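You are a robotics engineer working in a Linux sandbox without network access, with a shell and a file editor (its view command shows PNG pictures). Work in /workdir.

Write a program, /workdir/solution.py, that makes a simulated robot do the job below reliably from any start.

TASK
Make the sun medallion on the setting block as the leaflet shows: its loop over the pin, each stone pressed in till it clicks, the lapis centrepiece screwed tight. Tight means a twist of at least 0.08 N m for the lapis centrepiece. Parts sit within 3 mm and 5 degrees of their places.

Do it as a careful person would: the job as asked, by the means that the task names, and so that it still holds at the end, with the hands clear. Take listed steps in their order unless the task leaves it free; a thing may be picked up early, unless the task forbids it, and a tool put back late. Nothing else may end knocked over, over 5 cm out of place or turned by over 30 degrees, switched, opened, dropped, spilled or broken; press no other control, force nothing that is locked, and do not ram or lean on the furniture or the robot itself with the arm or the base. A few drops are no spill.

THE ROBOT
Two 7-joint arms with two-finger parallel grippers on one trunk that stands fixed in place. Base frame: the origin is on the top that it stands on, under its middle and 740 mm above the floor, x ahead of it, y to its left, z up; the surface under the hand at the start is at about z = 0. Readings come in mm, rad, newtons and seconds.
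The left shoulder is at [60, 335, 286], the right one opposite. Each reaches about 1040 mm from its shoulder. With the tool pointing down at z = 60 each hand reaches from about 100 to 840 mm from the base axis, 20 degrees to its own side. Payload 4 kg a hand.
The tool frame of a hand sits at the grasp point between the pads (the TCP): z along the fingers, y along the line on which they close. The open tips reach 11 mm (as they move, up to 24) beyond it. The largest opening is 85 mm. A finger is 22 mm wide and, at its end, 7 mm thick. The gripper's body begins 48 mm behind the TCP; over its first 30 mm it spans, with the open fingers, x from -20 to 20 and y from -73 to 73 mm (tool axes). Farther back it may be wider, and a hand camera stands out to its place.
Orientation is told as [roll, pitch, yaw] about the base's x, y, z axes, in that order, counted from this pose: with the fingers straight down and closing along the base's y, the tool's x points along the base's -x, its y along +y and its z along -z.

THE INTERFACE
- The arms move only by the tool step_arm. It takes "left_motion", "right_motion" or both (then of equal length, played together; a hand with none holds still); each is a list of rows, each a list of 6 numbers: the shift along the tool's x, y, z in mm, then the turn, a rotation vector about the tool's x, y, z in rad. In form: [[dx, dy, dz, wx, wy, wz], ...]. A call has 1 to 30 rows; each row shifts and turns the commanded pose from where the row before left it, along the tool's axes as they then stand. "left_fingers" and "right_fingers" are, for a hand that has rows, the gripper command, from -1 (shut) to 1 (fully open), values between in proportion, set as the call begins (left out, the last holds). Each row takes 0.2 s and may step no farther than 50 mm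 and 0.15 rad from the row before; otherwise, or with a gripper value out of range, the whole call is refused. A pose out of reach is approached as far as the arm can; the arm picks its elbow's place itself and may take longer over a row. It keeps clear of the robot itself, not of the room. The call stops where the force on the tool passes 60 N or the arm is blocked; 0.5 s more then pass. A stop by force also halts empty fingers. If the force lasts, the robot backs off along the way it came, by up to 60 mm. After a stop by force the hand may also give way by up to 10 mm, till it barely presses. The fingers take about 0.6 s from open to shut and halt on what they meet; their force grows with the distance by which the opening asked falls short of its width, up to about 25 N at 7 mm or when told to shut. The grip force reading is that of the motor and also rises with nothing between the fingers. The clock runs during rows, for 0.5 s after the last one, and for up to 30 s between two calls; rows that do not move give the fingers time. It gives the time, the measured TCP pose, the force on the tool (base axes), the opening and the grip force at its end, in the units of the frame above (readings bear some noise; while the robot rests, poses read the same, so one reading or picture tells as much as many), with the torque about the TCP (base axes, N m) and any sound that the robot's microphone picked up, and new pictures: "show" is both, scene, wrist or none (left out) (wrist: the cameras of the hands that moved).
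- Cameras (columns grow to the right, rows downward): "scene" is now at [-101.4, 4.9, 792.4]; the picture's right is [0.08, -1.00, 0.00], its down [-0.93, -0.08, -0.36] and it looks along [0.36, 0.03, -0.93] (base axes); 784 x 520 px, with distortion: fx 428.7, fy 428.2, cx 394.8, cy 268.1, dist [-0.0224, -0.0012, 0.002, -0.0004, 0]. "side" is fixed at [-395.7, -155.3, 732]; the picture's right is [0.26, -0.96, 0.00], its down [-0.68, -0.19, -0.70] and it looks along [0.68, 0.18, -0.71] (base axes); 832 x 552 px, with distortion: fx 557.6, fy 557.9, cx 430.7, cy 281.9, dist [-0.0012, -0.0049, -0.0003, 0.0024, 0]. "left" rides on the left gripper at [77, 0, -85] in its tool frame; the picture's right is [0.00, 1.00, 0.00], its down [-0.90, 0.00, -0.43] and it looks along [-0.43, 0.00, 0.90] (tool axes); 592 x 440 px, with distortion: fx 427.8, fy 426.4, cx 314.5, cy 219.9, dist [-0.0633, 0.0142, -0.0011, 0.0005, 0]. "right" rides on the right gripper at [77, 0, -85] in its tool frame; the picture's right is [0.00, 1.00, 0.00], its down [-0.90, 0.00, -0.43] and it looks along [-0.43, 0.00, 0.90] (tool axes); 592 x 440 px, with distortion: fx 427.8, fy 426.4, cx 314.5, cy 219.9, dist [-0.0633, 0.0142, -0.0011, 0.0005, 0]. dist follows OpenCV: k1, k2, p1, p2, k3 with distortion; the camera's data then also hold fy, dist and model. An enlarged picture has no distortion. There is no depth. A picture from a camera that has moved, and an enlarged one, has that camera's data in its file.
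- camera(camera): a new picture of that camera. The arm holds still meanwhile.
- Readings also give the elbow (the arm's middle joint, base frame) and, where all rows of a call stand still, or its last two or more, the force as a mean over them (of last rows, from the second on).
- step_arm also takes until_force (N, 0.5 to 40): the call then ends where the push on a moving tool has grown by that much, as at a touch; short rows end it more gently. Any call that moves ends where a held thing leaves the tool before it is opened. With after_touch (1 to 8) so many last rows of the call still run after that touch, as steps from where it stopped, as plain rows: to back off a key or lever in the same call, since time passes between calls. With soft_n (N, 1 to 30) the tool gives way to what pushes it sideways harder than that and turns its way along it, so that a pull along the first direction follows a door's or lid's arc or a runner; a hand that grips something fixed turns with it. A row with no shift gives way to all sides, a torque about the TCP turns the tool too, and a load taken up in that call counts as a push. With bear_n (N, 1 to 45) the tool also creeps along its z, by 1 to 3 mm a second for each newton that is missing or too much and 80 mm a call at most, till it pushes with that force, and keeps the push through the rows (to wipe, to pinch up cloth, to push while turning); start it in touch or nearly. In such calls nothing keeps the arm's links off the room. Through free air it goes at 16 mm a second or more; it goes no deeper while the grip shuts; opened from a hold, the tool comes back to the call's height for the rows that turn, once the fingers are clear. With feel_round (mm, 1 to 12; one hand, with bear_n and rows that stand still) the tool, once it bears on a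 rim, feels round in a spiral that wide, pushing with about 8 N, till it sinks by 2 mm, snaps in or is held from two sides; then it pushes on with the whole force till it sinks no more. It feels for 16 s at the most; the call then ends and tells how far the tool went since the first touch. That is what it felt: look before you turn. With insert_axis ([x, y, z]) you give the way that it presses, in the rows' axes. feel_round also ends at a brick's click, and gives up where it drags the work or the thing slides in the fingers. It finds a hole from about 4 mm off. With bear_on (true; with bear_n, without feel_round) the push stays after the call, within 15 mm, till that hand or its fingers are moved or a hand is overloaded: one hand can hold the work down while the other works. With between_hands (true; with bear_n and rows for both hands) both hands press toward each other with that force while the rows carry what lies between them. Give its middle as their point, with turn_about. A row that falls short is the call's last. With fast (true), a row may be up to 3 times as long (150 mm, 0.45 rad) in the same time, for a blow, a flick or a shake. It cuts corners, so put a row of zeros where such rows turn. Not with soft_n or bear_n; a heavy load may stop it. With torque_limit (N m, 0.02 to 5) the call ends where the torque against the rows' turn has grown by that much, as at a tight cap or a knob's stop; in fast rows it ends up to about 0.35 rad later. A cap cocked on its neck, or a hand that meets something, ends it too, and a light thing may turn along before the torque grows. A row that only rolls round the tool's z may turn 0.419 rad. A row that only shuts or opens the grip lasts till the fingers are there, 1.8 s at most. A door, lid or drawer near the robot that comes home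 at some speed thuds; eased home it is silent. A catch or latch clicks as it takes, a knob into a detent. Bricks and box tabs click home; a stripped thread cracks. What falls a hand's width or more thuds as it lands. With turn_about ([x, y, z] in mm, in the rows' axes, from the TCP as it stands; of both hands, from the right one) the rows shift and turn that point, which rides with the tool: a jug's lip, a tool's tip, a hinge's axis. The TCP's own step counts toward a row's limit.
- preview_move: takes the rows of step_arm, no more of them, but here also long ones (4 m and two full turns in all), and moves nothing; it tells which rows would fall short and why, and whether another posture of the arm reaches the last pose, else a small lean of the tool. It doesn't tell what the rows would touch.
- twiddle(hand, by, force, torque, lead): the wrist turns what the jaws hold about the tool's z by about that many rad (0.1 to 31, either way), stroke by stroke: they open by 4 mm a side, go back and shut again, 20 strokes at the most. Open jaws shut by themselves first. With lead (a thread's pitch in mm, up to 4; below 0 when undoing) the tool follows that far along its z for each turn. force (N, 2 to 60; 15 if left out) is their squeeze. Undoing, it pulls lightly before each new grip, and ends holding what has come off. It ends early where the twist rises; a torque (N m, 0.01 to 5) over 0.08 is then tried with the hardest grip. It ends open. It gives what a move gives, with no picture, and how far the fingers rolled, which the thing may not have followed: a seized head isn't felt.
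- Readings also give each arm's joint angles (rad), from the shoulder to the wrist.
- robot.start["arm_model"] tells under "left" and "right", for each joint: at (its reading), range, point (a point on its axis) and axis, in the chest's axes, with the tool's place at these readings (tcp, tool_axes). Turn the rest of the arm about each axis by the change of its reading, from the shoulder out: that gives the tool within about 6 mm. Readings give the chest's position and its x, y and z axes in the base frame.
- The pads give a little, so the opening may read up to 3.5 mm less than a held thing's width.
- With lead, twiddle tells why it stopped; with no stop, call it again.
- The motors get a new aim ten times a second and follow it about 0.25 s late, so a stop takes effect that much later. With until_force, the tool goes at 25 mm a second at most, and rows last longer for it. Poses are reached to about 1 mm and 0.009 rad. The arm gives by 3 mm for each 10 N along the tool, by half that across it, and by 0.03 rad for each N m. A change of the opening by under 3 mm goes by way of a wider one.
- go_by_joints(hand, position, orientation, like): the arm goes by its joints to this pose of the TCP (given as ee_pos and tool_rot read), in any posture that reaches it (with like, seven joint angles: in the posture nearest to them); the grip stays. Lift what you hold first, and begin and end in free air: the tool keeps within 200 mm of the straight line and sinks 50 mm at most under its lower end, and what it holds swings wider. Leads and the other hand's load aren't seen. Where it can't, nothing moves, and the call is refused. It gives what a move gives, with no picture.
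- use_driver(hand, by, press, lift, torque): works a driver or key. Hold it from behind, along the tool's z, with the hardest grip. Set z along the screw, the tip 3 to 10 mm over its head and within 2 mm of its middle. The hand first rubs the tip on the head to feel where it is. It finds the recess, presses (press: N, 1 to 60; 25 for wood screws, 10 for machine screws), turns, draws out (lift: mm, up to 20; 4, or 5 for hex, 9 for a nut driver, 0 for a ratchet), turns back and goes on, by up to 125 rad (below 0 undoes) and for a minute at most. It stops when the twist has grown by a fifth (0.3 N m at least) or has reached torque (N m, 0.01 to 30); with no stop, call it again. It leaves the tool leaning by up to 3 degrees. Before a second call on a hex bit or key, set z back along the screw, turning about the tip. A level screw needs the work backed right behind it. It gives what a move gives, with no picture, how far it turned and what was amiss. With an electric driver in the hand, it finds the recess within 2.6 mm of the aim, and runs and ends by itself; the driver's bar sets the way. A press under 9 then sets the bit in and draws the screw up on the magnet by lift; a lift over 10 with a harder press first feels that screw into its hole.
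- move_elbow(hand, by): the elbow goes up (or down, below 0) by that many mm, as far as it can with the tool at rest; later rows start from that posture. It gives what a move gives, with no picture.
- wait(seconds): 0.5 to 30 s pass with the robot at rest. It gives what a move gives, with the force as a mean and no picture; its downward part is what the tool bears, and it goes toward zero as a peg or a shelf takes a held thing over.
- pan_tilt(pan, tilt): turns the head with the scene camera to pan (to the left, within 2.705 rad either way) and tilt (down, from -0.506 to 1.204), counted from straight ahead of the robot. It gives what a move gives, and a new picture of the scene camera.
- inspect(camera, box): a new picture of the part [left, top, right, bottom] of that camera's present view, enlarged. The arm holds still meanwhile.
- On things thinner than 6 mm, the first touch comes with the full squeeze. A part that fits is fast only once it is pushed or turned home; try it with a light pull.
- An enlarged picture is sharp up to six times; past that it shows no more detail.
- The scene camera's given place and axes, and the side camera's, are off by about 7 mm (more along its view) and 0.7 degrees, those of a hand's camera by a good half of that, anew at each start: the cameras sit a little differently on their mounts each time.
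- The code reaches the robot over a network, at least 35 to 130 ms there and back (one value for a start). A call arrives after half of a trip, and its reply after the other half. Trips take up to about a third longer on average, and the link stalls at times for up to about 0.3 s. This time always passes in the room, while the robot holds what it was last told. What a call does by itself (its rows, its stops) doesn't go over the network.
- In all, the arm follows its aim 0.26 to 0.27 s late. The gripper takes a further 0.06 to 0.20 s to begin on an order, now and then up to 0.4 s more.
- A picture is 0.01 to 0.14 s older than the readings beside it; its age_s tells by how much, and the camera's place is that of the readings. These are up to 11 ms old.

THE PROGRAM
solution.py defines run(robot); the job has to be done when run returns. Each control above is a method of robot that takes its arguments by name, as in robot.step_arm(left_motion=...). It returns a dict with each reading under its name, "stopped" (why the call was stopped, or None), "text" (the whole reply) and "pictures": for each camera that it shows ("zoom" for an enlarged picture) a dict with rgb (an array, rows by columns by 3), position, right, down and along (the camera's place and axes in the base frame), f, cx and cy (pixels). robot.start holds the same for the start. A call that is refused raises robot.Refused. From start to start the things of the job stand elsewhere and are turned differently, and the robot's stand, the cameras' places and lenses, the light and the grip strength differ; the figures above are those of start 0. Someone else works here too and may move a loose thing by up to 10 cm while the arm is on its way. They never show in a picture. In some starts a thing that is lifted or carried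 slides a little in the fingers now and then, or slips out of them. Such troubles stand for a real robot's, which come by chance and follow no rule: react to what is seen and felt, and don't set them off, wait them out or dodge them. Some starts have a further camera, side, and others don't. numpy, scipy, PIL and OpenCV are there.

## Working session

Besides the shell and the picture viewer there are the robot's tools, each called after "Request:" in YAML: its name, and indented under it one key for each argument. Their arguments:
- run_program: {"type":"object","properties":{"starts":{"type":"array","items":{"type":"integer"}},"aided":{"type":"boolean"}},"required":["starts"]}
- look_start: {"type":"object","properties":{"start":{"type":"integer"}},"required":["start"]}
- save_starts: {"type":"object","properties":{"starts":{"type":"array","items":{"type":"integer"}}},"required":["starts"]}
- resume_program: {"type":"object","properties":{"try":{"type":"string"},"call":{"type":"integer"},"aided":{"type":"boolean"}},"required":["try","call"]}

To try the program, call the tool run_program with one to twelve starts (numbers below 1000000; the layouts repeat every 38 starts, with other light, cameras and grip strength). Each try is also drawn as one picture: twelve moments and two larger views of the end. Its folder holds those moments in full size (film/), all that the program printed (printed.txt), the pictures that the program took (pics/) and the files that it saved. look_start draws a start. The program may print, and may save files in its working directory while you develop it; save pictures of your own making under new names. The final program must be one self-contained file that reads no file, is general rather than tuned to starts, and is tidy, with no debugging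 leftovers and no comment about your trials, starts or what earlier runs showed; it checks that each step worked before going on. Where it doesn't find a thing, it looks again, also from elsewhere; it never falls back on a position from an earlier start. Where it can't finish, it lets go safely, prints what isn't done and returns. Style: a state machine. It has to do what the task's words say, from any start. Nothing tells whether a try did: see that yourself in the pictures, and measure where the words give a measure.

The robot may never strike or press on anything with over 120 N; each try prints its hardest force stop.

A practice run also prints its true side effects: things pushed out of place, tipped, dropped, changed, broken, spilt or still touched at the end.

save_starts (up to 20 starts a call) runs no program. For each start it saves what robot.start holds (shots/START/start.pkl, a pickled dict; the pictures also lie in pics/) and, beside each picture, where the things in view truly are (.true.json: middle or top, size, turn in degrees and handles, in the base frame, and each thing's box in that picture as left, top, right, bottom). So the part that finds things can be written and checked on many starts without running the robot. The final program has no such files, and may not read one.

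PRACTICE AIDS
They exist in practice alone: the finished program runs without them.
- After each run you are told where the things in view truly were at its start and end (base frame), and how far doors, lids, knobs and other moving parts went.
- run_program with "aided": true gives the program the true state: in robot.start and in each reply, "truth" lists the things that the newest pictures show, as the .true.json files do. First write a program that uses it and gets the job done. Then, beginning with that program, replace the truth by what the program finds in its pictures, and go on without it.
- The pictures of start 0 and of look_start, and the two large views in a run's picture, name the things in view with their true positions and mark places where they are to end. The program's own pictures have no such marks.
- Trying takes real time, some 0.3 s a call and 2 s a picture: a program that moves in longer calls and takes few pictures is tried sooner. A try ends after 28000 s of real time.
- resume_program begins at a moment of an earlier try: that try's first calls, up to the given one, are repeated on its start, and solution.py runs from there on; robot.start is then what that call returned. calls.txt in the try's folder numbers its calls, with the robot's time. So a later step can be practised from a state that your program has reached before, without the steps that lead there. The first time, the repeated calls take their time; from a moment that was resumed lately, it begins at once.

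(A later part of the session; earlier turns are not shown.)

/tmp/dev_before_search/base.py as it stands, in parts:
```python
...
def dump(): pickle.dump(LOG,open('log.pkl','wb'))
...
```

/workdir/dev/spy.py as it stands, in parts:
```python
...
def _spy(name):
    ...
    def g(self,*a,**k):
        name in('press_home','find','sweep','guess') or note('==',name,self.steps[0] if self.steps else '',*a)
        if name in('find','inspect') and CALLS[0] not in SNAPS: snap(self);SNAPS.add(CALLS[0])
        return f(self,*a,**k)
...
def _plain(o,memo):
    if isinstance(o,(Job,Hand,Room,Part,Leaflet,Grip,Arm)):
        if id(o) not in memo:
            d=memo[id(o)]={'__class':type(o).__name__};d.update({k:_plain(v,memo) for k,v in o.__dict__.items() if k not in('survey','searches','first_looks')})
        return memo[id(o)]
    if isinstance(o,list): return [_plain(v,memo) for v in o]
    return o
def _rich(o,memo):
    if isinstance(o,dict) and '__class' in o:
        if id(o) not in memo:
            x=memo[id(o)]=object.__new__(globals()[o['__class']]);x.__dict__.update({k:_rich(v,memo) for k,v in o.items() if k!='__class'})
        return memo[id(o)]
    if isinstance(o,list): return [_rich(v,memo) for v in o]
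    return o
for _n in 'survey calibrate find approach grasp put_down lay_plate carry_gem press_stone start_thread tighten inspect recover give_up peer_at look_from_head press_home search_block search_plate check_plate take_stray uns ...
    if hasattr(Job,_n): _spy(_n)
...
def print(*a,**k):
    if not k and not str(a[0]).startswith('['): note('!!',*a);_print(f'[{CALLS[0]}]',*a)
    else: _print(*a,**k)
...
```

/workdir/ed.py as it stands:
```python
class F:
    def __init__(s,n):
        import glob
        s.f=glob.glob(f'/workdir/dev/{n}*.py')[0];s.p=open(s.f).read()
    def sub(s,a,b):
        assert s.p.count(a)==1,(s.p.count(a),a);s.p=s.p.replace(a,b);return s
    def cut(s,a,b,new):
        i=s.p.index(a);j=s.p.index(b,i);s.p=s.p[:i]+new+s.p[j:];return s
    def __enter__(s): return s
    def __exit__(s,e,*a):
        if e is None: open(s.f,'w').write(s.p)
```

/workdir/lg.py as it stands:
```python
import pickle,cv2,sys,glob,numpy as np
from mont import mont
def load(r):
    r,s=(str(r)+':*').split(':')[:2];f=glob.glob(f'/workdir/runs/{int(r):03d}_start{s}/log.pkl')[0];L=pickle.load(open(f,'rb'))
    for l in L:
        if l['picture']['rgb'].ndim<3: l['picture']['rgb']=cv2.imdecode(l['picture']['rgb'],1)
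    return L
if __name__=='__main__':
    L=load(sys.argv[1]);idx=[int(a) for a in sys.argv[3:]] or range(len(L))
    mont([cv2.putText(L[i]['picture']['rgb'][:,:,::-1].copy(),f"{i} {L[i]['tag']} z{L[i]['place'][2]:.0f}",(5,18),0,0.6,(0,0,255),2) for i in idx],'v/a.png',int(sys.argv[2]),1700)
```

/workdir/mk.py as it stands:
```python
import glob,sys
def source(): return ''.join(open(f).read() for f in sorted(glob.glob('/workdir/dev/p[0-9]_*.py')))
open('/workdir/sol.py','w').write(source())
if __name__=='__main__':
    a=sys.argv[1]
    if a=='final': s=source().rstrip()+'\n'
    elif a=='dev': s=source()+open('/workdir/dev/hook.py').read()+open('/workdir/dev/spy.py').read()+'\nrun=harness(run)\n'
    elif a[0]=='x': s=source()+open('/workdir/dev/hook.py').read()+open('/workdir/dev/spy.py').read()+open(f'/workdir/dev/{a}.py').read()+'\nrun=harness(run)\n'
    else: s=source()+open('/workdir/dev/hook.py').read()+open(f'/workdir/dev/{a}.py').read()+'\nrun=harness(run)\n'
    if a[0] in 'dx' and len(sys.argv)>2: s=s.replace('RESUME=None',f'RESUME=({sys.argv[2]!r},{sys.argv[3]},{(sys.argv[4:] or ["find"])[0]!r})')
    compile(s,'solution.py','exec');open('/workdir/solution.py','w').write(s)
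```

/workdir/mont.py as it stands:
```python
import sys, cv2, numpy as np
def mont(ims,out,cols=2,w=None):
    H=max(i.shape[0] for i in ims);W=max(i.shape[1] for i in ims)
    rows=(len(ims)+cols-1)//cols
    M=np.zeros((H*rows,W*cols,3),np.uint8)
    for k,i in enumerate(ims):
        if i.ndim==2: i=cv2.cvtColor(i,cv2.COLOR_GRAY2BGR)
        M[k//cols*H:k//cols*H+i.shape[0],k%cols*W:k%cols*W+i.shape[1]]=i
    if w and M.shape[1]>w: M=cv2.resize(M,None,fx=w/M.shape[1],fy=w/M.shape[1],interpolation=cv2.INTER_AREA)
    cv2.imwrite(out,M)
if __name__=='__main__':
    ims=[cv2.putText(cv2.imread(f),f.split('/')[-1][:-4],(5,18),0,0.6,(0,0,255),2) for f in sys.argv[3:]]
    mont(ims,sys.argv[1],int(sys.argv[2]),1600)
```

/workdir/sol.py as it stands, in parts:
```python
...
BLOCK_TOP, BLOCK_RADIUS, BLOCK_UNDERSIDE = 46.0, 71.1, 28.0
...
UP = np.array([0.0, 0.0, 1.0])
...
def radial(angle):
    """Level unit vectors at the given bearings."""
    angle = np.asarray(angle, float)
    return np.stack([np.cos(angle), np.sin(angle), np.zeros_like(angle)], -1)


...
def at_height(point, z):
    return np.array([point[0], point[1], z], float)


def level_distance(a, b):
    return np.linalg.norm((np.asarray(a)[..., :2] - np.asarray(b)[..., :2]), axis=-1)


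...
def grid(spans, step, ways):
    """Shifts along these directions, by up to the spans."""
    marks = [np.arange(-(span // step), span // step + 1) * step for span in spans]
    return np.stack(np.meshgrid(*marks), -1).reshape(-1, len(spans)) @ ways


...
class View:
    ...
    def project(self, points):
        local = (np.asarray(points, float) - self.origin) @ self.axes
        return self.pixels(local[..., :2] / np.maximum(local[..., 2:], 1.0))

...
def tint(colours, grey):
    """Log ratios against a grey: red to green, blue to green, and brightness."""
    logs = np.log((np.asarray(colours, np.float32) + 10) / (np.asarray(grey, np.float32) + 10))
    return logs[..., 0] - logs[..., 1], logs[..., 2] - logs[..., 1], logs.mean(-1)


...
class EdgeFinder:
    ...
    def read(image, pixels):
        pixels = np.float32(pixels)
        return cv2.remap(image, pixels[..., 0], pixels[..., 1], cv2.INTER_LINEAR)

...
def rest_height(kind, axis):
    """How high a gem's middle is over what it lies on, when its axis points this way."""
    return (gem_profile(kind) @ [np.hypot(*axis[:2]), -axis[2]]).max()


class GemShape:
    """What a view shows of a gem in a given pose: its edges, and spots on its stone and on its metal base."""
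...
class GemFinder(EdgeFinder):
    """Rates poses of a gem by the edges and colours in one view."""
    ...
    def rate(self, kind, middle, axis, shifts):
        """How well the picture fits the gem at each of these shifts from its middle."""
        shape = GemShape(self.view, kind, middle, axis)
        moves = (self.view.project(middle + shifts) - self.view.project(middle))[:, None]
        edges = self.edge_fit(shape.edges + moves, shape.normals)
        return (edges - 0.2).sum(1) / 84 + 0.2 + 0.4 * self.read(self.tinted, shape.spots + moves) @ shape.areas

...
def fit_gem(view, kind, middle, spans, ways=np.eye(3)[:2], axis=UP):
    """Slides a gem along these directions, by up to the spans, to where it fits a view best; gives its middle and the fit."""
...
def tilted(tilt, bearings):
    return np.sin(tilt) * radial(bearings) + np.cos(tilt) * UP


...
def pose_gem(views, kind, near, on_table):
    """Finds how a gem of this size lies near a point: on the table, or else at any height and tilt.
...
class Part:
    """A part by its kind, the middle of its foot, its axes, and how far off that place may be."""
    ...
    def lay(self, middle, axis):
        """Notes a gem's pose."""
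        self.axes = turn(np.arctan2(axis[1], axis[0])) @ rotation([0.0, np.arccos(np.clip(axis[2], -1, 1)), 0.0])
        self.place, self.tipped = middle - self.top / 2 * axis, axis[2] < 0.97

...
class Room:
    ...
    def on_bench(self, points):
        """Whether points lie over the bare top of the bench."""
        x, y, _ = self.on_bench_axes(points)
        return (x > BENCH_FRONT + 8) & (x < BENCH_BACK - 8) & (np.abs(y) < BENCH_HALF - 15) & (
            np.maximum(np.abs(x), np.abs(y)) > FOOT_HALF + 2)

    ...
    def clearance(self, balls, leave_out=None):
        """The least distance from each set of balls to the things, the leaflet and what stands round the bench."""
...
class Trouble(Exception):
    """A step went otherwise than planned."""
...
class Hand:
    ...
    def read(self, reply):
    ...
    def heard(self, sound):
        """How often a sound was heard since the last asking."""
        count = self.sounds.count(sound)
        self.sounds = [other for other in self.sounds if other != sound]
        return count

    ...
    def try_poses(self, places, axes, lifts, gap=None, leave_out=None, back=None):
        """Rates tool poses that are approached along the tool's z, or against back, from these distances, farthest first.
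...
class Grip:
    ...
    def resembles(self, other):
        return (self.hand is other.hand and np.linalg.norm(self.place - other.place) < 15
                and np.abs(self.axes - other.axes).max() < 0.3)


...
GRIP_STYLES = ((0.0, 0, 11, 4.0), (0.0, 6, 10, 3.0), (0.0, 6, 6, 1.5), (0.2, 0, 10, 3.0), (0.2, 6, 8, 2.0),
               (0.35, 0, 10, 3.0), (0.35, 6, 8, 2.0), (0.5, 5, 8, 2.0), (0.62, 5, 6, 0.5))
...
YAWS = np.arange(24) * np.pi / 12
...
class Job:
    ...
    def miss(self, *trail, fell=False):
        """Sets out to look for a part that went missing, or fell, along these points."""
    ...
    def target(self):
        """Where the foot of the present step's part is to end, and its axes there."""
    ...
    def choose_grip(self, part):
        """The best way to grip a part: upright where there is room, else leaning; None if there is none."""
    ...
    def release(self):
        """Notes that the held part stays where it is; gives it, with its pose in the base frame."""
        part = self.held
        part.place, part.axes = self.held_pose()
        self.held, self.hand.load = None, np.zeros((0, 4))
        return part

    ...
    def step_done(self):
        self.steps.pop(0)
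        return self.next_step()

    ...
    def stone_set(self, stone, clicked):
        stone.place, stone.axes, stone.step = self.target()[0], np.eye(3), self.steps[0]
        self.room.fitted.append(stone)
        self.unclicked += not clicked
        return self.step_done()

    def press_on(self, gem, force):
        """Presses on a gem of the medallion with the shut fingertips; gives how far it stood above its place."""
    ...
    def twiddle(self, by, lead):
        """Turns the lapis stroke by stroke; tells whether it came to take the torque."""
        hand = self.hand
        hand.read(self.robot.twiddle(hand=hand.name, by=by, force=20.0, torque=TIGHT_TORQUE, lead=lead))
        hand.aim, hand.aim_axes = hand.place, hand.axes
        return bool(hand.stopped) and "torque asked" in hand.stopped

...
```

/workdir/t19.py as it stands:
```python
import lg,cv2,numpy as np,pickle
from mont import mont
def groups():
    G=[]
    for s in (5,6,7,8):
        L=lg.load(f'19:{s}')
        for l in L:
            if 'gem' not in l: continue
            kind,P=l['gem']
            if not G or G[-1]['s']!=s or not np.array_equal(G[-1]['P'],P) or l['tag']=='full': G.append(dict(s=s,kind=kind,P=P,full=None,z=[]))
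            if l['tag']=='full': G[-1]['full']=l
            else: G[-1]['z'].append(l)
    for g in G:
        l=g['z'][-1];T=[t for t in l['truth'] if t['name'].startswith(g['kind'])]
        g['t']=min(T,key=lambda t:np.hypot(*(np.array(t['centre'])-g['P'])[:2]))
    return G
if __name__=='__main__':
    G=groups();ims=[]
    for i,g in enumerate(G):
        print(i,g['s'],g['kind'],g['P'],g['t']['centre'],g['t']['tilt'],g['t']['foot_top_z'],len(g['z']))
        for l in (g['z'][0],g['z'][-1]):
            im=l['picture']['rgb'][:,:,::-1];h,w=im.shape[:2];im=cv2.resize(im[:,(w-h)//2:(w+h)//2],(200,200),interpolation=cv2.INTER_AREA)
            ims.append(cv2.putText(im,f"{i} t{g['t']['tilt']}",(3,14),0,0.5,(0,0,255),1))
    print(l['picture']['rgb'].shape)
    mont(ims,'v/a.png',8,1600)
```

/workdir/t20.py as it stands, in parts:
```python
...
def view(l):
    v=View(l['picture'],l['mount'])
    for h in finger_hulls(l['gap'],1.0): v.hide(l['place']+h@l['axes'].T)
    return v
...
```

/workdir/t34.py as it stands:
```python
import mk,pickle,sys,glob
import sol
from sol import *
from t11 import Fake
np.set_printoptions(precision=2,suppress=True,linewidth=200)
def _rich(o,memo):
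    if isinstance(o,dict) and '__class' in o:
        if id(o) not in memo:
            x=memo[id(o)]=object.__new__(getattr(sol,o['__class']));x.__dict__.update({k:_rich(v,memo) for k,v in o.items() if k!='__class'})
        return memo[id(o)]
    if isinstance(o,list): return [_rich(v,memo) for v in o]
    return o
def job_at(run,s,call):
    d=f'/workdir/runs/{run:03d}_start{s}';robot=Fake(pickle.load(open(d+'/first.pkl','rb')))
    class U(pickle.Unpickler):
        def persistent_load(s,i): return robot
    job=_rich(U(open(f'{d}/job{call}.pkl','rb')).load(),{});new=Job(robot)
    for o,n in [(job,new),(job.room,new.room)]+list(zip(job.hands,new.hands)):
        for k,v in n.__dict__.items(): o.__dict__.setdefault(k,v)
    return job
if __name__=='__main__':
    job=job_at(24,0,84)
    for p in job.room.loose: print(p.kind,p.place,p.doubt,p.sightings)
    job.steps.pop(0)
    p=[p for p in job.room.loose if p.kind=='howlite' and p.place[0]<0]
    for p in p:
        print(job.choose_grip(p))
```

View /workdir/v/a.png

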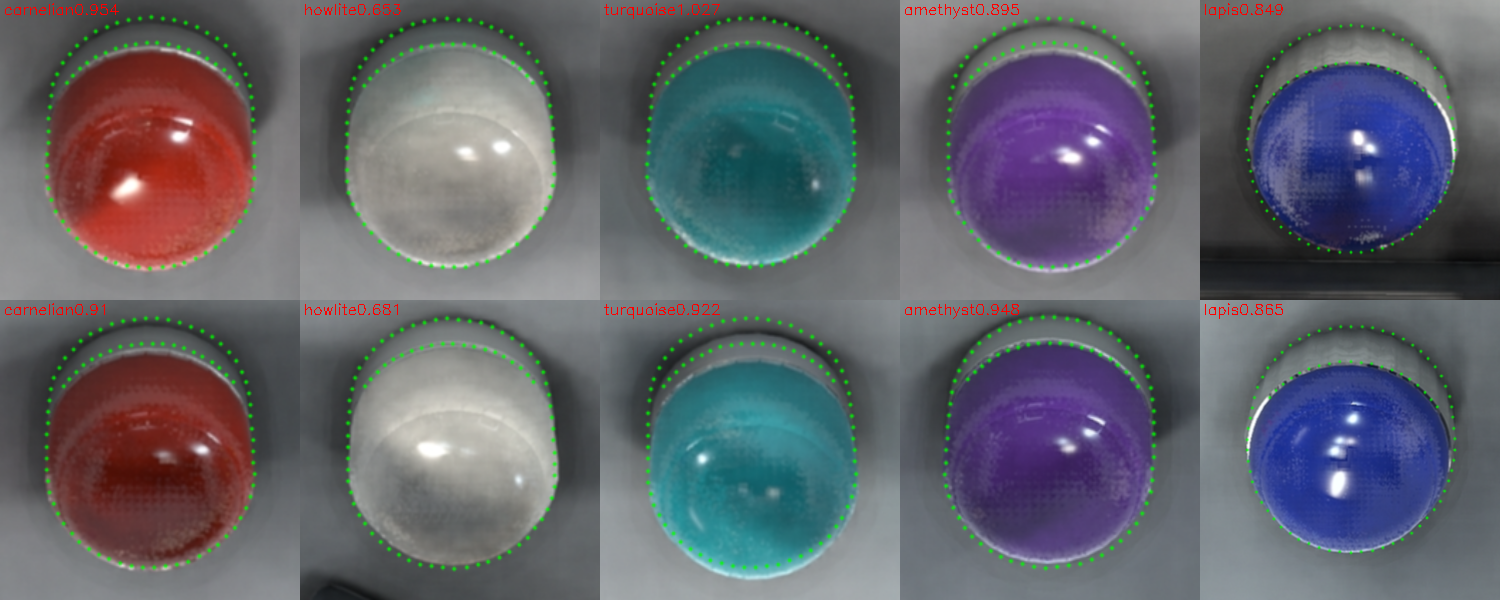

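```bash
cd /workdir && rm -rf dev_bak2 && cp -r dev dev_bak2 && cat > e1.py <<'EOF'
from ed import F
with F('p3') as f:
    f.sub('''        self.tinted = sum(self.tints.values())
''','''        self.tinted = sum(self.tints.values())
        # Only where there is a coloured stone does the lack of colour speak for metal.
        around = view.project(near + grid((7, 7), 1.0, np.eye(3)[:2]))
        self.neutral = 0.5 * (self.read(self.tinted, around[None]).mean() > 0.12)
''')
    f.sub('''        return (edges - 0.2).sum(1) / 84 + 0.2 + 0.4 * self.read(self.tinted, shape.spots + moves) @ shape.areas
''','''        colours = (self.read(self.tinted, shape.spots + moves) - self.neutral) @ shape.areas + self.neutral
        return (edges - 0.2).sum(1) / 84 + 0.2 + 0.4 * colours
''')
with F('p5') as f:
    f.sub('''        self.examined = False   # whether it was seen from close by
''','''        self.examined = False   # whether it was seen from close by
        self.views = []         # close views of it as it lies now
''')
with F('p6') as f:
    f.cut('    def resembles','\n\n# Kinds','''    def resembles(self, other):
        """Whether the fingers stand much alike in both."""
        return np.linalg.norm(self.place - other.place) < 15 and np.abs((self.axes * other.axes).sum(0)).min() > 0.96
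''')
    f.sub('''        self.unclicked = 0                 # how many of the stones in their cups aren't fast
''','''        self.popped = 0                    # how many of the stones that were set have come loose
''')
    f.cut('        x, y, z = part.axes[:, 2]\n        yaws = np.arctan2','    def choose_grip','''        x, y, z = part.axes[:, 2]
        aslant = abs(z) < 0.97 and part.kind != "plate"
        square = np.arctan2(y, x) + np.array([np.pi, 0.0, -np.pi / 2, np.pi / 2])[:2 if abs(z) > 0.3 else 4]
        if part.tipped:
            # With its crown toward the camera and near the pads' far edge, leaning the tool will stand it up.
            for lean, spare, need in ((-0.15, 11, 4.0), (0.0, 8, 2.0)):
                yield [(yaw, lean, -4) for yaw in (square[:1] if aslant else YAWS)], spare, need
        for yaws in [square] * aslant + [YAWS]:
            for lean, shift, spare, need in GRIP_STYLES[:3] if yaws is square else GRIP_STYLES:
                finer = np.r_[yaws, yaws + np.pi / 24] if yaws is YAWS and (lean or part.propped) else yaws
                ways = [(yaw, side, end) for side in {lean, -lean} for end in {shift, -shift} for yaw in finer]
                if not (part.kind == "plate" and shift):
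                    yield ways, spare + 2 * (aslant and yaws is YAWS), need

''')
    f.sub('''            middle, axis, fit, kind = pose_gem([view], part.kind, part.middle, True)
''','''            middle, axis, fit, kind = pose_gem([view], part.kind, part.middle, True)
            if part.views and level_distance(middle, part.middle) < 4:
                # From its crown, a gem on its side looks much like an upright one; several views tell them apart.
                middle, axis, _, _ = pose_gem(part.views + [view], part.kind, middle, True)
                middle, fit = fit_gem(view, part.kind, middle, (2.0, 2.0), axis=axis)
            else:
                part.views = []
            part.views = part.views[-1:] + [view]
''')
    f.sub('''        place = grip.place + part.middle - middle
''','''        place, part.views = grip.place + part.middle - middle, []
''')
    f.sub('''            return self.stone_set(part, False)
''','''            return partial(self.press_home, part, True)
''')
    f.sub('''        return self.press_home

    def measure_held''','''        return self.mend

    def measure_held''')
    f.cut('        return self.stone_set(stone, hand.heard','    def press_on','''        return self.set_in(stone) if hand.heard("snap") else partial(self.press_home, stone, False)

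    def press_home(self, stone, seen_upright):
        """Presses a stone that lies in its cup till it clicks. One that doesn't is looked at, and taken out if askew."""
        stone.place, stone.axes = self.target()[0], np.eye(3)
        for force in (12.0, 22.0):
            proud = self.press_on(stone, force)
            if self.hand.heard("snap"):
                return self.set_in(stone)
        if seen_upright and proud < 0.5:
            print(f"The {stone.kind} sits fully down, but its click wasn't heard.")
            return self.set_in(stone)
        if seen_upright:
            stone.propped = stone.tipped = True
            self.room.loose.append(stone)
        else:
            self.miss(stone.middle, fell=True)
        raise Trouble(f"the {stone.kind} gives no click")

    def set_in(self, gem):
        gem.place, gem.axes, gem.step = self.target()[0], np.eye(3), self.steps[0]
        self.room.fitted.append(gem)
        return self.step_done() if gem.kind != "lapis" else self.tighten

''')
    f.cut('    def press_home(self):','    def start_thread','''    def mend(self):
        """Presses on the stones, from the last one outward, while one that was heard to come loose hasn't clicked."""
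        stones = [gem for gem in self.room.fitted if gem.kind != "lapis"]
        self.popped += sum(hand.heard("pop") for hand in self.hands)
        for stone in sorted(stones, key=lambda stone: level_distance(stone.place, stones[-1].place)):
            if self.popped > 0:
                self.press_on(stone, 18.0)
                self.popped -= self.hand.heard("snap")
        unmended, self.popped = self.popped > 0, 0
        return self.find if self.steps and not unmended else self.inspect

''')
    f.cut('        lapis = self.release()\n','    def twiddle','''        next_state = self.set_in(self.release())
        self.twiddle(2 * np.pi, 1.0)
        return next_state

''')
    f.sub('return self.press_home if self.held is None else self.put_down','return self.mend if self.held is None else self.put_down')
EOF
python3 e1.py && sed -i "s/not in('survey','searches','first_looks')/not in('survey','searches','first_looks','views')/; s/name in('press_home','find','sweep','guess')/name in('mend','find','sweep','guess')/; s/ unscrew sweep guess'/ unscrew sweep guess mend'/" dev/spy.py && sed -i "s/x.__dict__.update({k:_rich(v,memo) for k,v in o.items() if k!='__class'})/x.__dict__.update({k:_rich(v,memo) for k,v in o.items() if k!='__class'});x.views=[]/" dev/spy.py t34.py && python3 t43.py; python3 t20.py | cut -c1-200 | tail -40
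```

```text
0 028_start1 howlite true tilt 174 | err [-0.65  0.54  1.02] tilt 180 fit 0.67 5.3s
1 028_start2 carnelian true tilt 121 | err [ 0.47 -0.51  2.32] tilt 132 fit 0.80 6.0s
2 028_start30 carnelian true tilt 170 | err [0.88 0.58 0.73] tilt 180 fit 0.63 6.0s
3 028_start30 howlite true tilt 0 | err [ 0.18 -0.23 -1.27] tilt 180 fit 0.61 6.0s
4 028_start33 carnelian true tilt 90 | err [-0.52  0.17  0.41] tilt 90 fit 0.84 5.9s
5 028_start36 carnelian true tilt 90 | err [-0.7  -0.34  0.9 ] tilt 90 fit 0.81 5.9s
6 028_start36 howlite true tilt 0 | err [0.3  0.14 0.6 ] tilt 0 fit 0.64 5.4s
7 028_start36 turquoise true tilt 76 | err [-0.51 -0.44 -0.53] tilt 90 fit 0.87 5.1s
8 028_start36 lapis true tilt 1 | err [0.59 0.24 1.48] tilt 0 fit 0.92 5.8s
0 howl t0 | [ 0.3  -0.75] 0@0 0.75 howl | [ 3.72 -5.84] 0@0 0.22 howl | [ 0.3  -0.75] 0@0 0.55 howl 2.3s
1 howl t90 | [-0.69 -0.45] 90@-152 0.65 howl | [ 1.42 -1.18] 0@0 0.13 howl | [-0.98 -0.45] 90@-152 0.58 howl 2.3s
2 lapi t134 | [-0.18 -0.41] 132@-166 0.54 lapi | [ 0.11 -0.41] 132@-166 0.55 howl | [-0.18 -0.41] 132@-166 0.50 lapi 2.3s
3 carn t0 | [ 0.27 -0.27] 0@0 1.07 carn | [ 0.56 -0.56] 0@0 1.02 carn | [-0.24  0.02] 0@0 1.05 carn 2.3s
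4 amet t90 | [-0.74  0.57] 90@140 0.98 amet | [-0.74  0.28] 90@140 0.96 amet | [-0.45  0.28] 90@140 0.94 amet 2.3s
5 turq t90 | [0.35 0.31] 90@112 1.03 turq | [0.93 0.31] 90@108 1.12 turq | [0.35 0.31] 90@112 0.95 turq 2.2s
6 howl t0 | [ 0.46 -0.53] 0@0 0.55 howl | [ 0.17 -0.53] 0@0 0.55 howl | [ 0.46 -0.24] 0@0 0.61 howl 2.3s
7 howl t0 | [-0.56 -0.19] 180@0 0.69 howl | [1.04 0.9 ] 0@0 0.73 howl | [0.53 0.61] 0@0 0.65 howl 2.3s
8 howl t0 | [-0.8   0.62] 180@0 0.75 howl | [1.02 0.33] 0@0 0.76 howl | [0.73 0.91] 0@0 0.69 howl 2.2s
9 lapi t0 | [0.58 0.4 ] 0@0 0.93 lapi | [ 0.8 -0.4] 0@0 0.98 lapi | [0.22 0.47] 0@0 0.98 lapi 2.2s
10 carn t180 | [ 0.23 -0.1 ] 180@0 0.85 carn | [ 0.23 -0.1 ] 180@0 1.18 carn | [ 0.23 -0.1 ] 180@0 0.76 carn 2.2s
11 amet t0 | [0.78 0.38] 0@0 1.03 amet | [1.36 0.09] 0@0 1.14 amet | [1.07 0.09] 0@0 1.02 amet 2.1s
12 turq t90 | [-0.17  0.16] 90@-96 0.97 turq | [-0.17  0.16] 90@-96 0.97 turq | [-0.17  0.16] 90@-96 0.97 turq 1.5s
13 howl t0 | [-1.33 -0.15] 180@0 0.66 howl | [0.78 0.65] 0@0 0.68 howl | [-0.09  0.36] 0@0 0.65 howl 1.9s
14 lapi t0 | [1.19 0.91] 0@0 0.98 lapi | [1.19 0.91] 0@0 0.98 lapi | [1.19 0.91] 0@0 0.98 lapi 1.6s
15 howl t90 | [-0.09 -0.6 ] 90@72 0.54 howl | [-0.09 -0.6 ] 90@72 0.56 howl | [-0.09 -0.6 ] 90@72 0.52 howl 2.0s
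16 howl t0 | [ 0.28 -0.34] 0@0 0.72 howl | [ 0.28 -0.05] 0@0 0.69 howl | [ 0.28 -0.34] 0@0 0.65 howl 2.5s
17 carn t180 | [ 0.71 -0.72] 180@0 0.64 carn | [ 0.49 -0.72] 180@0 0.65 carn | [ 0.71 -1.01] 180@0 0.62 carn 3.2s
18 amet t0 | [ 1.49 -0.37] 0@0 1.05 amet | [ 0.98 -0.08] 0@0 1.04 amet | [ 1.49 -0.37] 0@0 1.03 amet 3.2s
19 turq t0 | [ 0.78 -0.05] 0@0 1.05 turq | [ 0.78 -0.34] 0@0 1.07 turq | [ 0.2  -0.05] 0@0 1.03 turq 3.1s
20 howl t0 | [ 0.86 -0.12] 0@0 0.79 howl | [0.86 0.17] 0@0 0.76 howl | [ 0.86 -0.12] 0@0 0.57 howl 3.1s
21 lapi t0 | [0.24 1.1 ] 0@0 1.04 lapi | [0.24 1.1 ] 0@0 1.04 lapi | [0.24 1.1 ] 0@0 1.04 lapi 1.8s
22 carn t180 | [ 0.44 -0.3 ] 180@0 0.83 carn | [ 0.44 -0.3 ] 180@0 1.09 carn | [ 0.44 -0.37] 180@0 0.87 carn 1.7s
23 amet t90 | [ 0.51 -0.03] 90@-20 0.98 amet | [ 0.51 -0.03] 90@-20 1.05 amet | [ 0.51 -0.03] 90@-20 0.94 amet 1.7s
24 turq t130 | [-0.42  0.55] 132@68 1.04 turq | [-0.64  0.26] 132@68 1.15 turq | [-0.42  0.55] 132@76 0.96 turq 1.9s
```

```bash
cd /workdir && cat > t45.py <<'EOF'
# regression: all 'examine' close views of normal runs, old vs new pose
from t20 import *
import lg,re,glob
from multiprocessing import Pool
def one(d):
    out=[];L=lg.load(d[5:8]+':'+d.split('start')[1]);T=open(d+'/trace.txt').read()
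    for m in re.finditer(r'pic (\d+) examine\n\[\d+\]\s+> pose_gem \(\[(.*?)\] \[(.*?)\] (\S+) (\w+)\)',T):
        l=L[int(m[1])];v=view(l);mid=np.array(m[2].split(),float);a0=np.array(m[3].split(),float)
        mi,a,sc,k=pose_gem([v],m[5],mid+[1.3,-0.7,0],True)
        out.append((d[5:],int(m[1]),m[5],k,a0[2],a[2],float(m[4]),sc,level_distance(mi,mid)))
    return out
if __name__=='__main__':
    R=sum(Pool(4).map(one,sorted(glob.glob('runs/029*')+glob.glob('runs/025*'))),[])
    print(len(R))
    for r in R:
        if r[4]<0.99 or r[5]<0.99 or r[2]!=r[3] or r[7]<0.5 or r[8]>0.8: print(*[round(x,2) if isinstance(x,float) else x for x in r])
    for k in ('carnelian','howlite','turquoise','amethyst','lapis'): print(k,np.percentile([r[7] for r in R if r[2]==k],[0,10,50]))
EOF
nproc; time OMP_NUM_THREADS=1 python3 t45.py
```

```text
2
231
025_start14 19 carnelian carnelian 1.0 1.0 0.98 1.09 0.86
025_start14 28 turquoise turquoise 1.0 1.0 1.01 1.04 0.83
025_start14 31 turquoise turquoise 1.0 1.0 0.92 1.06 1.46
025_start16 19 carnelian carnelian 1.0 1.0 0.96 1.02 1.11
025_start16 36 turquoise turquoise 1.0 1.0 0.93 1.01 0.88
025_start18 33 howlite howlite -1.0 1.0 0.66 0.63 1.61
025_start18 35 howlite howlite -1.0 -1.0 0.54 0.57 0.1
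025_start18 37 howlite howlite 0.0 0.0 0.48 0.48 0.03
025_start18 39 howlite howlite 0.0 0.0 0.57 0.58 0.12
025_start23 42 amethyst amethyst 1.0 1.0 0.93 0.97 0.94
025_start26 43 amethyst amethyst 1.0 1.0 0.92 1.05 1.37
025_start28 28 turquoise turquoise 1.0 1.0 0.93 1.02 1.26
025_start30 19 carnelian carnelian 1.0 1.0 1.06 1.01 0.88
025_start30 88 turquoise turquoise 1.0 1.0 0.95 1.12 0.83
025_start32 39 amethyst amethyst 1.0 1.0 0.9 0.97 1.57
029_start39 30 carnelian carnelian -0.67 -0.67 0.92 1.05 0.19
029_start39 33 carnelian carnelian -0.67 -0.67 0.89 1.03 0.1
029_start39 35 carnelian carnelian 0.0 0.0 0.91 1.05 0.13
029_start39 37 carnelian carnelian 0.0 0.0 0.95 1.02 0.28
029_start40 28 turquoise turquoise 1.0 1.0 0.92 1.01 1.4
029_start40 34 amethyst amethyst 1.0 1.0 0.95 0.99 0.87
029_start41 19 carnelian carnelian 1.0 1.0 0.97 1.01 1.25
029_start42 25 carnelian carnelian 1.0 1.0 0.95 1.02 1.01
029_start42 28 carnelian carnelian 0.0 0.0 0.89 1.03 0.1
029_start42 30 carnelian carnelian 0.0 0.0 0.96 1.05 0.28
029_start42 32 carnelian carnelian 1.0 1.0 0.94 0.98 0.82
029_start42 44 turquoise turquoise 1.0 1.0 0.95 1.01 0.88
029_start43 40 lapis lapis 1.0 1.0 0.84 0.81 2.3
029_start45 31 turquoise turquoise 1.0 1.0 0.92 1.0 1.4
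029_start69 19 carnelian carnelian 1.0 1.0 1.0 1.0 1.53
029_start74 34 amethyst amethyst 1.0 1.0 0.91 0.99 1.35
029_start75 16 carnelian carnelian 1.0 1.0 1.02 0.99 0.8
029_start75 19 carnelian carnelian 1.0 1.0 1.04 1.01 0.88
029_start75 34 amethyst amethyst 1.0 1.0 1.01 1.0 0.87
carnelian [0.96 0.99 1.04]
howlite [0.48 0.65 0.71]
turquoise [0.99 1.01 1.04]
amethyst [0.95 0.96 1.  ]
lapis [0.81 0.93 0.99]
real	1m16.015s
user	2m18.446s
sys	0m5.311s
```

```bash
cd /workdir && cat > t46.py <<'EOF'
from t20 import *
import lg
G=groups();ims=[]
def add(l,near,txt):
    v=view(l);m,a,sc,k=pose_gem([v],'howlite',near,True)
    c=np.int32(v.project(m));r=int(1.6*8*v.focal[0]/np.linalg.norm(m-v.origin))
    ims.append(cv2.putText(cv2.resize(cv2.getRectSubPix(v.rgb[:,:,::-1].copy(),(2*r,2*r),tuple(map(float,c))),(250,250)),f'{txt} -> {np.degrees(np.arccos(a[2])):.0f} {sc:.2f}',(3,14),0,0.5,(0,0,255),1))
for i in (0,1,6,7,8,13,15,16): add(G[i]['z'][0],G[i]['P'],f"g{i} t{G[i]['t']['tilt']}")
L=lg.load('25:18')
import re
T=open('runs/025_start18/trace.txt').read()
for m in re.finditer(r'pic (33|35|37|39) examine\n\[\d+\]\s+> pose_gem \(\[(.*?)\]',T): add(L[int(m[1])],np.array(m[2].split(),float),m[1])
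mont(ims,'v/a.png',6,1500)
EOF
python3 t46.py
```

```text
(no output)
```

View /workdir/v/a.png

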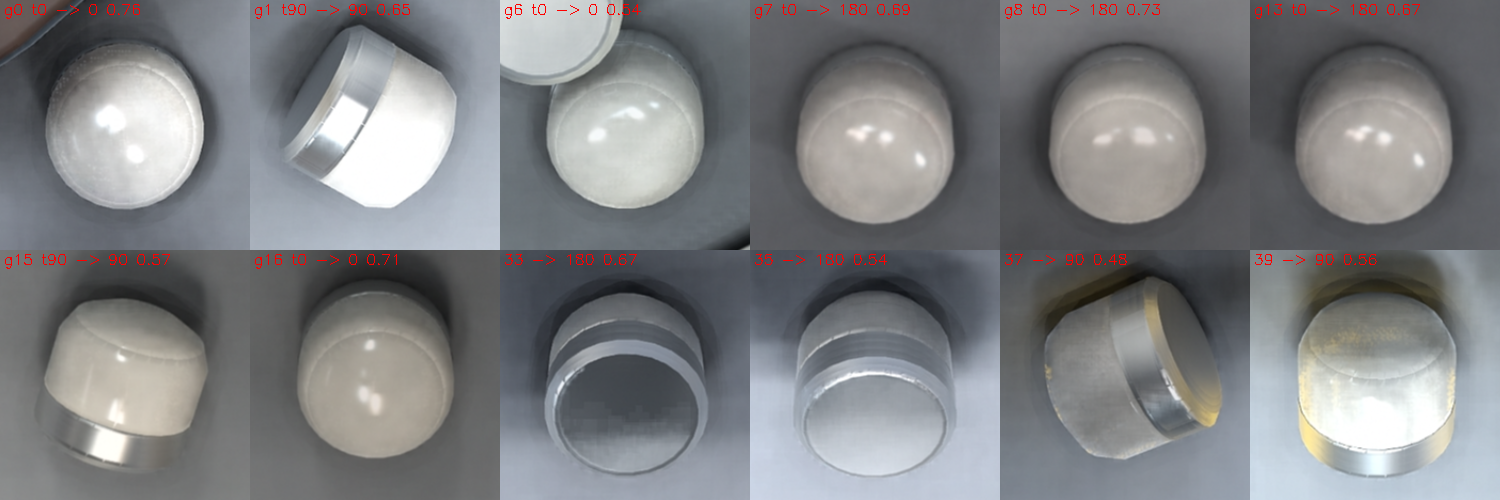

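```bash
cd /workdir && cat > t47.py <<'EOF'
from t20 import *
import lg,re,glob,os,pickle
def howl():
    if os.path.exists('howl.pkl'): return pickle.load(open('howl.pkl','rb'))
    out=[]
    for i,g in enumerate(groups()):
        if g['kind']=='howlite':
            for l in g['z'][:2]: out.append((f'g{i}',l,g['P'],g['t']['tilt']))
    for d in sorted(glob.glob('runs/02[2-9]*')):
        if not os.path.exists(d+'/trace.txt'): continue
        T=open(d+'/trace.txt').read();ms=list(re.finditer(r'pic (\d+) examine\n\[\d+\]\s+> pose_gem \(\[(.*?)\] \[(.*?)\] (\S+) howlite\)',T))
        if not ms: continue
        L=lg.load(d[5:8]+':'+d.split('start')[1])
        for m in ms[:8]:
            l=L[int(m[1])];mid=np.array(m[2].split(),float);tilt=np.degrees(np.arccos(float(m[3].split()[2])))
            if l['truth']:
                t=min(l['truth'],key=lambda t:np.linalg.norm(np.array(t['centre'])-mid))
                if 'howl' not in t['name'] or np.linalg.norm(np.array(t['centre'])-mid)>5: continue
                tilt=t['tilt']
            out.append((d[5:]+':'+m[1],l,mid,tilt))
    pickle.dump(out,open('howl.pkl','wb'));return out
if __name__=='__main__':
  for n,l,P,tilt in howl():
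    if 20<tilt<160: continue
    v=view(l);F=GemFinder(v,P,0.18);o=[]
    for a in (UP,-UP):
        sh=grid((2.5,2.5),0.25,np.eye(3)[:2]);s=F.rate('howlite',at_height(P,7.5),a,sh);o.append((s.max(),at_height(P,7.5)+sh[s.argmax()]))
    m=o[tilt>90][1];S=GemShape(v,'howlite',m,UP if tilt<90 else -UP);r,b,br=tint(F.smooth,v.grey)
    w=F.read(np.float32(r-b),S.spots[None])[0];B=F.read(np.float32(br),S.spots[None])[0];pos=S.areas>0
    print(n,int(tilt),f'up {o[0][0]:.2f} down {o[1][0]:.2f} margin {o[0][0]-o[1][0]:+.2f} | warm stone {np.percentile(w[pos],[15,50])} metal {np.percentile(w[~pos],[50,85])} bright {np.median(B[pos]):.2f} {np.median(B[~pos]):.2f}')
EOF
python3 t47.py > /tmp/o.txt; wc -l /tmp/o.txt; sort -t' ' -k8,8g /tmp/o.txt | awk 'NR<=22 || NR%8==0'
```

```text
14 /tmp/o.txt
g13 0 up 0.58 down 0.69 margin -0.11 | warm stone [0.09 0.1 ] metal [0.02 0.11] bright 0.47 -0.15
g8 0 up 0.65 down 0.74 margin -0.09 | warm stone [0.08 0.1 ] metal [0.02 0.1 ] bright 0.32 -0.14
g7 0 up 0.57 down 0.64 margin -0.07 | warm stone [0.09 0.11] metal [0.03 0.11] bright 0.42 -0.21
g7 0 up 0.62 down 0.69 margin -0.07 | warm stone [0.1  0.11] metal [0.03 0.11] bright 0.48 -0.13
g13 0 up 0.62 down 0.66 margin -0.04 | warm stone [0.09 0.11] metal [0.02 0.11] bright 0.51 -0.19
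g8 0 up 0.64 down 0.67 margin -0.04 | warm stone [0.09 0.11] metal [0.01 0.11] bright 0.39 -0.26
g6 0 up 0.49 down 0.52 margin -0.03 | warm stone [0.08 0.1 ] metal [0.07 0.11] bright 0.40 0.23
g16 0 up 0.58 down 0.59 margin -0.01 | warm stone [0.06 0.09] metal [0.   0.09] bright 0.39 -0.41
g6 0 up 0.63 down 0.64 margin -0.01 | warm stone [0.09 0.11] metal [0.01 0.11] bright 0.45 -0.29
g0 0 up 0.70 down 0.69 margin +0.01 | warm stone [0.08 0.11] metal [0.07 0.1 ] bright 0.31 -0.09
g16 0 up 0.65 down 0.64 margin +0.01 | warm stone [0.08 0.11] metal [0.03 0.11] bright 0.34 -0.23
g20 0 up 0.34 down 0.31 margin +0.03 | warm stone [0.06 0.08] metal [0.01 0.08] bright 0.35 -0.40
g20 0 up 0.74 down 0.72 margin +0.03 | warm stone [0.09 0.11] metal [0.08 0.11] bright 0.33 0.06
g0 0 up 0.35 down 0.30 margin +0.05 | warm stone [0.1 0.1] metal [0.04 0.1 ] bright 0.57 -0.13Traceback (most recent call last):
  File "/workdir/t47.py", line 28, in <module>
    m=o[tilt>90][1];S=GemShape(v,'howlite',m,UP if tilt<90 else -UP);r,b,br=tint(F.smooth,v.grey)
      ~^^^^^^^^^
TypeError: list indices must be integers or slices, not numpy.bool
```

```bash
cd /workdir && sed -i 's/o\[tilt>90\]/o[int(tilt>90)]/' t47.py && cat > e1.py <<'EOF'
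from ed import F
with F('p3') as f:
    f.cut('        self.tinted = sum(self.tints.values())\n','    def rate(self','''        # Colour tells stone from metal. The howlite's cream is too faint to tell also that a gem is there.
        around = view.project(near + grid((7, 7), 1.0, np.eye(3)[:2]))
        coloured, cream = sum(self.tints.values()), np.float32((np.abs(red - blue - 0.125) < 0.07) & self.seen)
        self.stone, self.neutral, self.credit = (
            (coloured, 0.5, 0.5) if self.read(coloured, around[None]).mean() > 0.12 else
            (cream, 0.5, -0.25) if self.read(cream, around[None]).mean() > 0.12 else (coloured, 0.0, 0.0))

''')
    f.sub('''(self.read(self.tinted, shape.spots + moves) - self.neutral) @ shape.areas + self.neutral''','''(self.read(self.stone, shape.spots + moves) - self.neutral) @ shape.areas + self.credit''')
EOF
python3 e1.py; python3 t47.py > /tmp/o.txt; wc -l /tmp/o.txt; sort -t' ' -k8,8g /tmp/o.txt | awk 'NR<=16 || NR%8==0'; python3 t43.py
```

```text
128 /tmp/o.txt
024_start15:35 180 up 0.40 down 0.55 margin -0.14 | warm stone [0.01 0.03] metal [0.01 0.02] bright -0.06 0.37
024_start15:33 180 up 0.61 down 0.74 margin -0.13 | warm stone [0.02 0.04] metal [-0.02  0.02] bright -0.09 0.09
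025_start18:35 180 up 0.37 down 0.50 margin -0.13 | warm stone [-0.01  0.05] metal [0.05 0.06] bright -0.12 0.27
025_start18:33 180 up 0.57 down 0.67 margin -0.09 | warm stone [0.04 0.05] metal [0.02 0.04] bright -0.16 -0.15
023_start8:31 0 up 0.03 down 0.10 margin -0.07 | warm stone [0.08 0.25] metal [0.23 0.28] bright -0.84 -0.82
024_start0:101 0 up 0.09 down 0.05 margin +0.04 | warm stone [-0.02  0.  ] metal [0.01 0.04] bright 0.01 0.00
023_start0:19 0 up 0.11 down 0.06 margin +0.05 | warm stone [-0.04 -0.03] metal [-0.04 -0.02] bright -0.29 -0.35
023_start8:34 0 up 0.13 down 0.07 margin +0.06 | warm stone [0.06 0.1 ] metal [0.23 0.89] bright -0.11 -0.27
023_start17:35 0 up 0.07 down 0.01 margin +0.07 | warm stone [-0.  0.] metal [0. 0.] bright -0.01 -0.01
024_start15:22 0 up 0.54 down 0.46 margin +0.08 | warm stone [0.03 0.05] metal [-0.02  0.05] bright -0.01 -0.23
023_start8:25 0 up 0.12 down 0.03 margin +0.09 | warm stone [0.06 0.1 ] metal [0.22 0.87] bright -0.10 -0.36
023_start8:28 0 up 0.13 down 0.04 margin +0.09 | warm stone [0.07 0.11] metal [0.23 0.52] bright -0.13 -0.59
025_start29:28 0 up 0.56 down 0.47 margin +0.09 | warm stone [0.02 0.05] metal [0.01 0.04] bright -0.12 -0.29
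g20 0 up 0.27 down 0.18 margin +0.09 | warm stone [0.06 0.08] metal [0.01 0.08] bright 0.35 -0.40
023_start8:37 0 up 0.12 down 0.02 margin +0.10 | warm stone [0.06 0.1 ] metal [0.23 0.72] bright -0.11 -0.56
023_start8:40 0 up 0.15 down 0.03 margin +0.12 | warm stone [0.06 0.09] metal [0.22 0.68] bright -0.06 -0.53
029_start69:22 0 up 0.59 down 0.35 margin +0.25 | warm stone [0.04 0.07] metal [-0.    0.08] bright 0.06 -0.11
028_start1:53 0 up 0.70 down 0.41 margin +0.29 | warm stone [0.04 0.06] metal [0.03 0.05] bright 0.02 -0.15
025_start30:79 0 up 0.74 down 0.41 margin +0.33 | warm stone [0.05 0.09] metal [-0.01  0.11] bright 0.07 -0.11
g6 0 up 0.71 down 0.36 margin +0.36 | warm stone [0.09 0.11] metal [0.01 0.11] bright 0.45 -0.29
g20 0 up 0.83 down 0.44 margin +0.39 | warm stone [0.09 0.11] metal [0.08 0.11] bright 0.33 0.06
029_start44:23 0 up 0.72 down 0.30 margin +0.41 | warm stone [0.07 0.1 ] metal [0.02 0.1 ] bright 0.21 -0.24
023_start24:24 0 up 0.77 down 0.32 margin +0.45 | warm stone [0.07 0.1 ] metal [0.03 0.11] bright 0.31 -0.02
025_start28:25 0 up 0.72 down 0.26 margin +0.46 | warm stone [0.07 0.09] metal [0.02 0.08] bright 0.15 -0.15
025_start18:41 0 up 0.73 down 0.27 margin +0.47 | warm stone [0.1  0.12] metal [0.06 0.13] bright 0.37 -0.16
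024_start12:25 0 up 0.75 down 0.27 margin +0.48 | warm stone [0.08 0.1 ] metal [0.06 0.1 ] bright 0.25 -0.10
025_start18:22 0 up 0.79 down 0.29 margin +0.49 | warm stone [0.08 0.11] metal [0.02 0.11] bright 0.26 -0.19
025_start23:30 0 up 0.75 down 0.25 margin +0.50 | warm stone [0.07 0.08] metal [0.02 0.08] bright 0.08 -0.17
024_start8:24 0 up 0.78 down 0.25 margin +0.52 | warm stone [0.09 0.12] metal [0.05 0.12] bright 0.44 -0.13
025_start0:45 0 up 0.69 down 0.09 margin +0.60 | warm stone [0.06 0.09] metal [0.04 0.07] bright 0.39 -0.02
0 028_start1 howlite true tilt 174 | err [-0.36  0.54  4.09] tilt 0 fit 0.56 4.1s
1 028_start2 carnelian true tilt 121 | err [ 0.47 -0.51  2.32] tilt 132 fit 0.80 4.2s
2 028_start30 carnelian true tilt 170 | err [1.17 0.06 4.09] tilt 40 fit 0.46 4.8s
3 028_start30 howlite true tilt 0 | err [0.18 0.06 1.51] tilt 0 fit 0.58 4.5s
4 028_start33 carnelian true tilt 90 | err [-0.52  0.17  0.41] tilt 90 fit 0.84 4.6s
5 028_start36 carnelian true tilt 90 | err [-0.7  -0.34  0.9 ] tilt 90 fit 0.81 4.7s
6 028_start36 howlite true tilt 0 | err [0.3  0.14 0.6 ] tilt 0 fit 0.63 5.7s
7 028_start36 turquoise true tilt 76 | err [-0.51 -0.44 -0.53] tilt 90 fit 0.87 6.0s
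8 028_start36 lapis true tilt 1 | err [0.59 0.24 1.48] tilt 0 fit 0.92 6.3s
```

```bash
cd /workdir && cat > e1.py <<'EOF'
from ed import F
with F('p3') as f:
    f.sub('''    def __init__(self, view, near, blur):
        super()''','''    def __init__(self, view, near, blur, on_table=False):
        super()''')
    f.cut('        # Colour tells stone','    def rate(self','''        # Colour tells stone from metal. The howlite's cream is too faint to do so near brass, or to vouch for a gem.
        around = view.project(near + grid((7, 7), 1.0, np.eye(3)[:2]))[None]
        self.stone, self.neutral, self.credit = sum(self.tints.values()), 0.0, 0.0
        cream = np.float32((np.abs(red - blue - 0.125) < 0.07) & self.seen)
        if self.read(self.stone, around).mean() > 0.1:
            self.neutral, self.credit = 0.5, 0.5
        elif on_table and self.read(cream, around).mean() > 0.12:
            self.stone, self.neutral, self.credit = cream, 0.5, -0.25

''')
    f.sub('GemFinder(view, near, 0.45)','GemFinder(view, near, 0.45, on_table)')
    f.sub('GemFinder(view, near, 0.18)','GemFinder(view, near, 0.18, on_table)')
EOF
python3 e1.py; python3 t43.py | cut -c1-110; python3 t20.py | awk '{print $1,$2,$3,"|",$0}' | sed -E 's/\[[^]]*\]//g' | cut -d'|' -f1,3- | head -30
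```

```text
0 028_start1 howlite true tilt 174 | err [-0.65  0.54  1.02] tilt 180 fit 0.67 5.3s
1 028_start2 carnelian true tilt 121 | err [ 0.47 -0.51  2.32] tilt 132 fit 0.80 5.9s
2 028_start30 carnelian true tilt 170 | err [0.88 0.58 0.73] tilt 180 fit 0.63 5.4s
3 028_start30 howlite true tilt 0 | err [ 0.18 -0.23 -1.27] tilt 180 fit 0.61 6.2s
4 028_start33 carnelian true tilt 90 | err [-0.52  0.17  0.41] tilt 90 fit 0.84 5.4s
5 028_start36 carnelian true tilt 90 | err [-0.7  -0.34  0.9 ] tilt 90 fit 0.81 5.2s
6 028_start36 howlite true tilt 0 | err [0.3  0.14 0.6 ] tilt 0 fit 0.64 5.7s
7 028_start36 turquoise true tilt 76 | err [-0.51 -0.44 -0.53] tilt 90 fit 0.87 5.4s
8 028_start36 lapis true tilt 1 | err [0.59 0.24 1.48] tilt 0 fit 0.92 5.2s
0 howl t0 |  0@0 0.82 howl |  0@0 0.21 howl |  0@0 0.57 howl 1.9s
1 howl t90 |  90@-152 0.69 howl |  0@0 0.13 howl |  90@-152 0.60 howl 1.9s
2 lapi t134 |  0@0 0.37 howl |  0@0 0.43 howl |  0@0 0.30 howl 1.8s
3 carn t0 |  0@0 1.07 carn |  0@0 1.02 carn |  0@0 1.05 carn 2.0s
4 amet t90 |  90@140 0.98 amet |  90@140 0.96 amet |  90@140 0.94 amet 1.6s
5 turq t90 |  90@112 1.03 turq |  90@108 1.12 turq |  90@112 0.95 turq 1.6s
6 howl t0 |  0@0 0.61 howl |  0@0 0.58 howl |  0@0 0.69 howl 2.3s
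7 howl t0 |  0@0 0.77 howl |  0@0 0.80 howl |  0@0 0.74 howl 2.2s
8 howl t0 |  0@0 0.79 howl |  0@0 0.80 howl |  0@0 0.78 howl 2.0s
9 lapi t0 |  0@0 0.93 lapi |  0@0 0.98 lapi |  0@0 0.98 lapi 1.8s
10 carn t180 |  180@0 0.78 carn |  180@0 1.18 carn |  180@0 0.58 carn 1.7s
11 amet t0 |  0@0 1.03 amet |  0@0 1.14 amet |  0@0 1.02 amet 1.8s
12 turq t90 |  90@-96 0.97 turq |  90@-96 0.97 turq |  90@-96 0.97 turq 1.7s
13 howl t0 |  0@0 0.72 howl |  0@0 0.77 howl |  0@0 0.74 howl 2.3s
14 lapi t0 |  0@0 0.98 lapi |  0@0 0.98 lapi |  0@0 0.98 lapi 1.7s
15 howl t90 |  90@72 0.57 howl |  90@72 0.56 howl |  90@72 0.54 howl 2.0s
16 howl t0 |  0@0 0.78 howl |  0@0 0.72 howl |  0@0 0.70 howl 1.6s
17 carn t180 |  180@0 0.66 carn |  180@0 0.58 carn |  180@0 0.61 carn 1.8s
18 amet t0 |  0@0 1.05 amet |  0@0 1.04 amet |  0@0 1.03 amet 2.2s
19 turq t0 |  0@0 1.05 turq |  0@0 1.07 turq |  0@0 1.03 turq 2.1s
20 howl t0 |  0@0 0.86 howl |  0@0 0.83 howl |  0@0 0.58 howl 1.8s
21 lapi t0 |  0@0 1.04 lapi |  0@0 1.04 lapi |  0@0 1.04 lapi 1.4s
22 carn t180 |  180@0 1.18 carn |  180@0 1.09 carn |  180@0 1.05 carn 2.0s
23 amet t90 |  90@-20 0.98 amet |  90@-20 1.05 amet |  90@-20 0.94 amet 2.1s
24 turq t130 |  132@68 1.04 turq |  132@68 1.15 turq |  132@76 0.96 turq 2.1s
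```

```bash
cd /workdir && cat > t48.py <<'EOF'
# how many fallen gems on/near the block can be gripped
from t34 import *
import time,copy
job=job_at(29,int(sys.argv[1]),int(sys.argv[2]));room=job.room;rng=np.random.default_rng(1)
print(job.kind,len(room.fitted));n=0
def free(m):
    b=np.array([[[*m,7.8]]]);return room.clearance(b)[0]>-0.8
while n<int(sys.argv[3]):
    r=rng.uniform(15,85);b=rng.uniform(0,6.3);on=r<68 and rng.uniform()<0.9
    tilt=rng.choice([0,np.pi/2,np.pi/2,2.3,np.pi,1.2]);ax=tilted(tilt,rng.uniform(0,6.3))
    m=room.block+r*radial(b);m[2]=rest_height(job.kind,ax)+(on)*(BLOCK_TOP+(5 if r<47 else 1.5))
    if not free(m) or (not on and not room.on_bench(m)): continue
    n+=1;p=Part(job.kind,None,1.0);p.lay(m,ax);p.propped=bool(on);room.loose.append(p);t0=time.time();g=job.choose_grip(p)
    o=''
    if g:
        rm=g.hand.try_poses(g.place,g.axes,[0],g.gap,p)[1][0];o=f'room {rm:.1f} gap {g.gap} lean {g.axes[2,0]:.2f} off-axis {abs(g.axes[:,1]@ax):.2f}'
    print(f'r {r:.0f} {"on" if on else "table"} tilt {np.degrees(tilt):.0f}',o or 'NONE',f'{time.time()-t0:.1f}s');room.loose.remove(p)
EOF
ls runs/029_start69/job*.pkl | tr '\n' ' ' | sed 's/runs.029_start69.//g'
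```

```text
job106.pkl job119.pkl job133.pkl job151.pkl job167.pkl job191.pkl job31.pkl job49.pkl job65.pkl job79.pkl job93.pkl 
```

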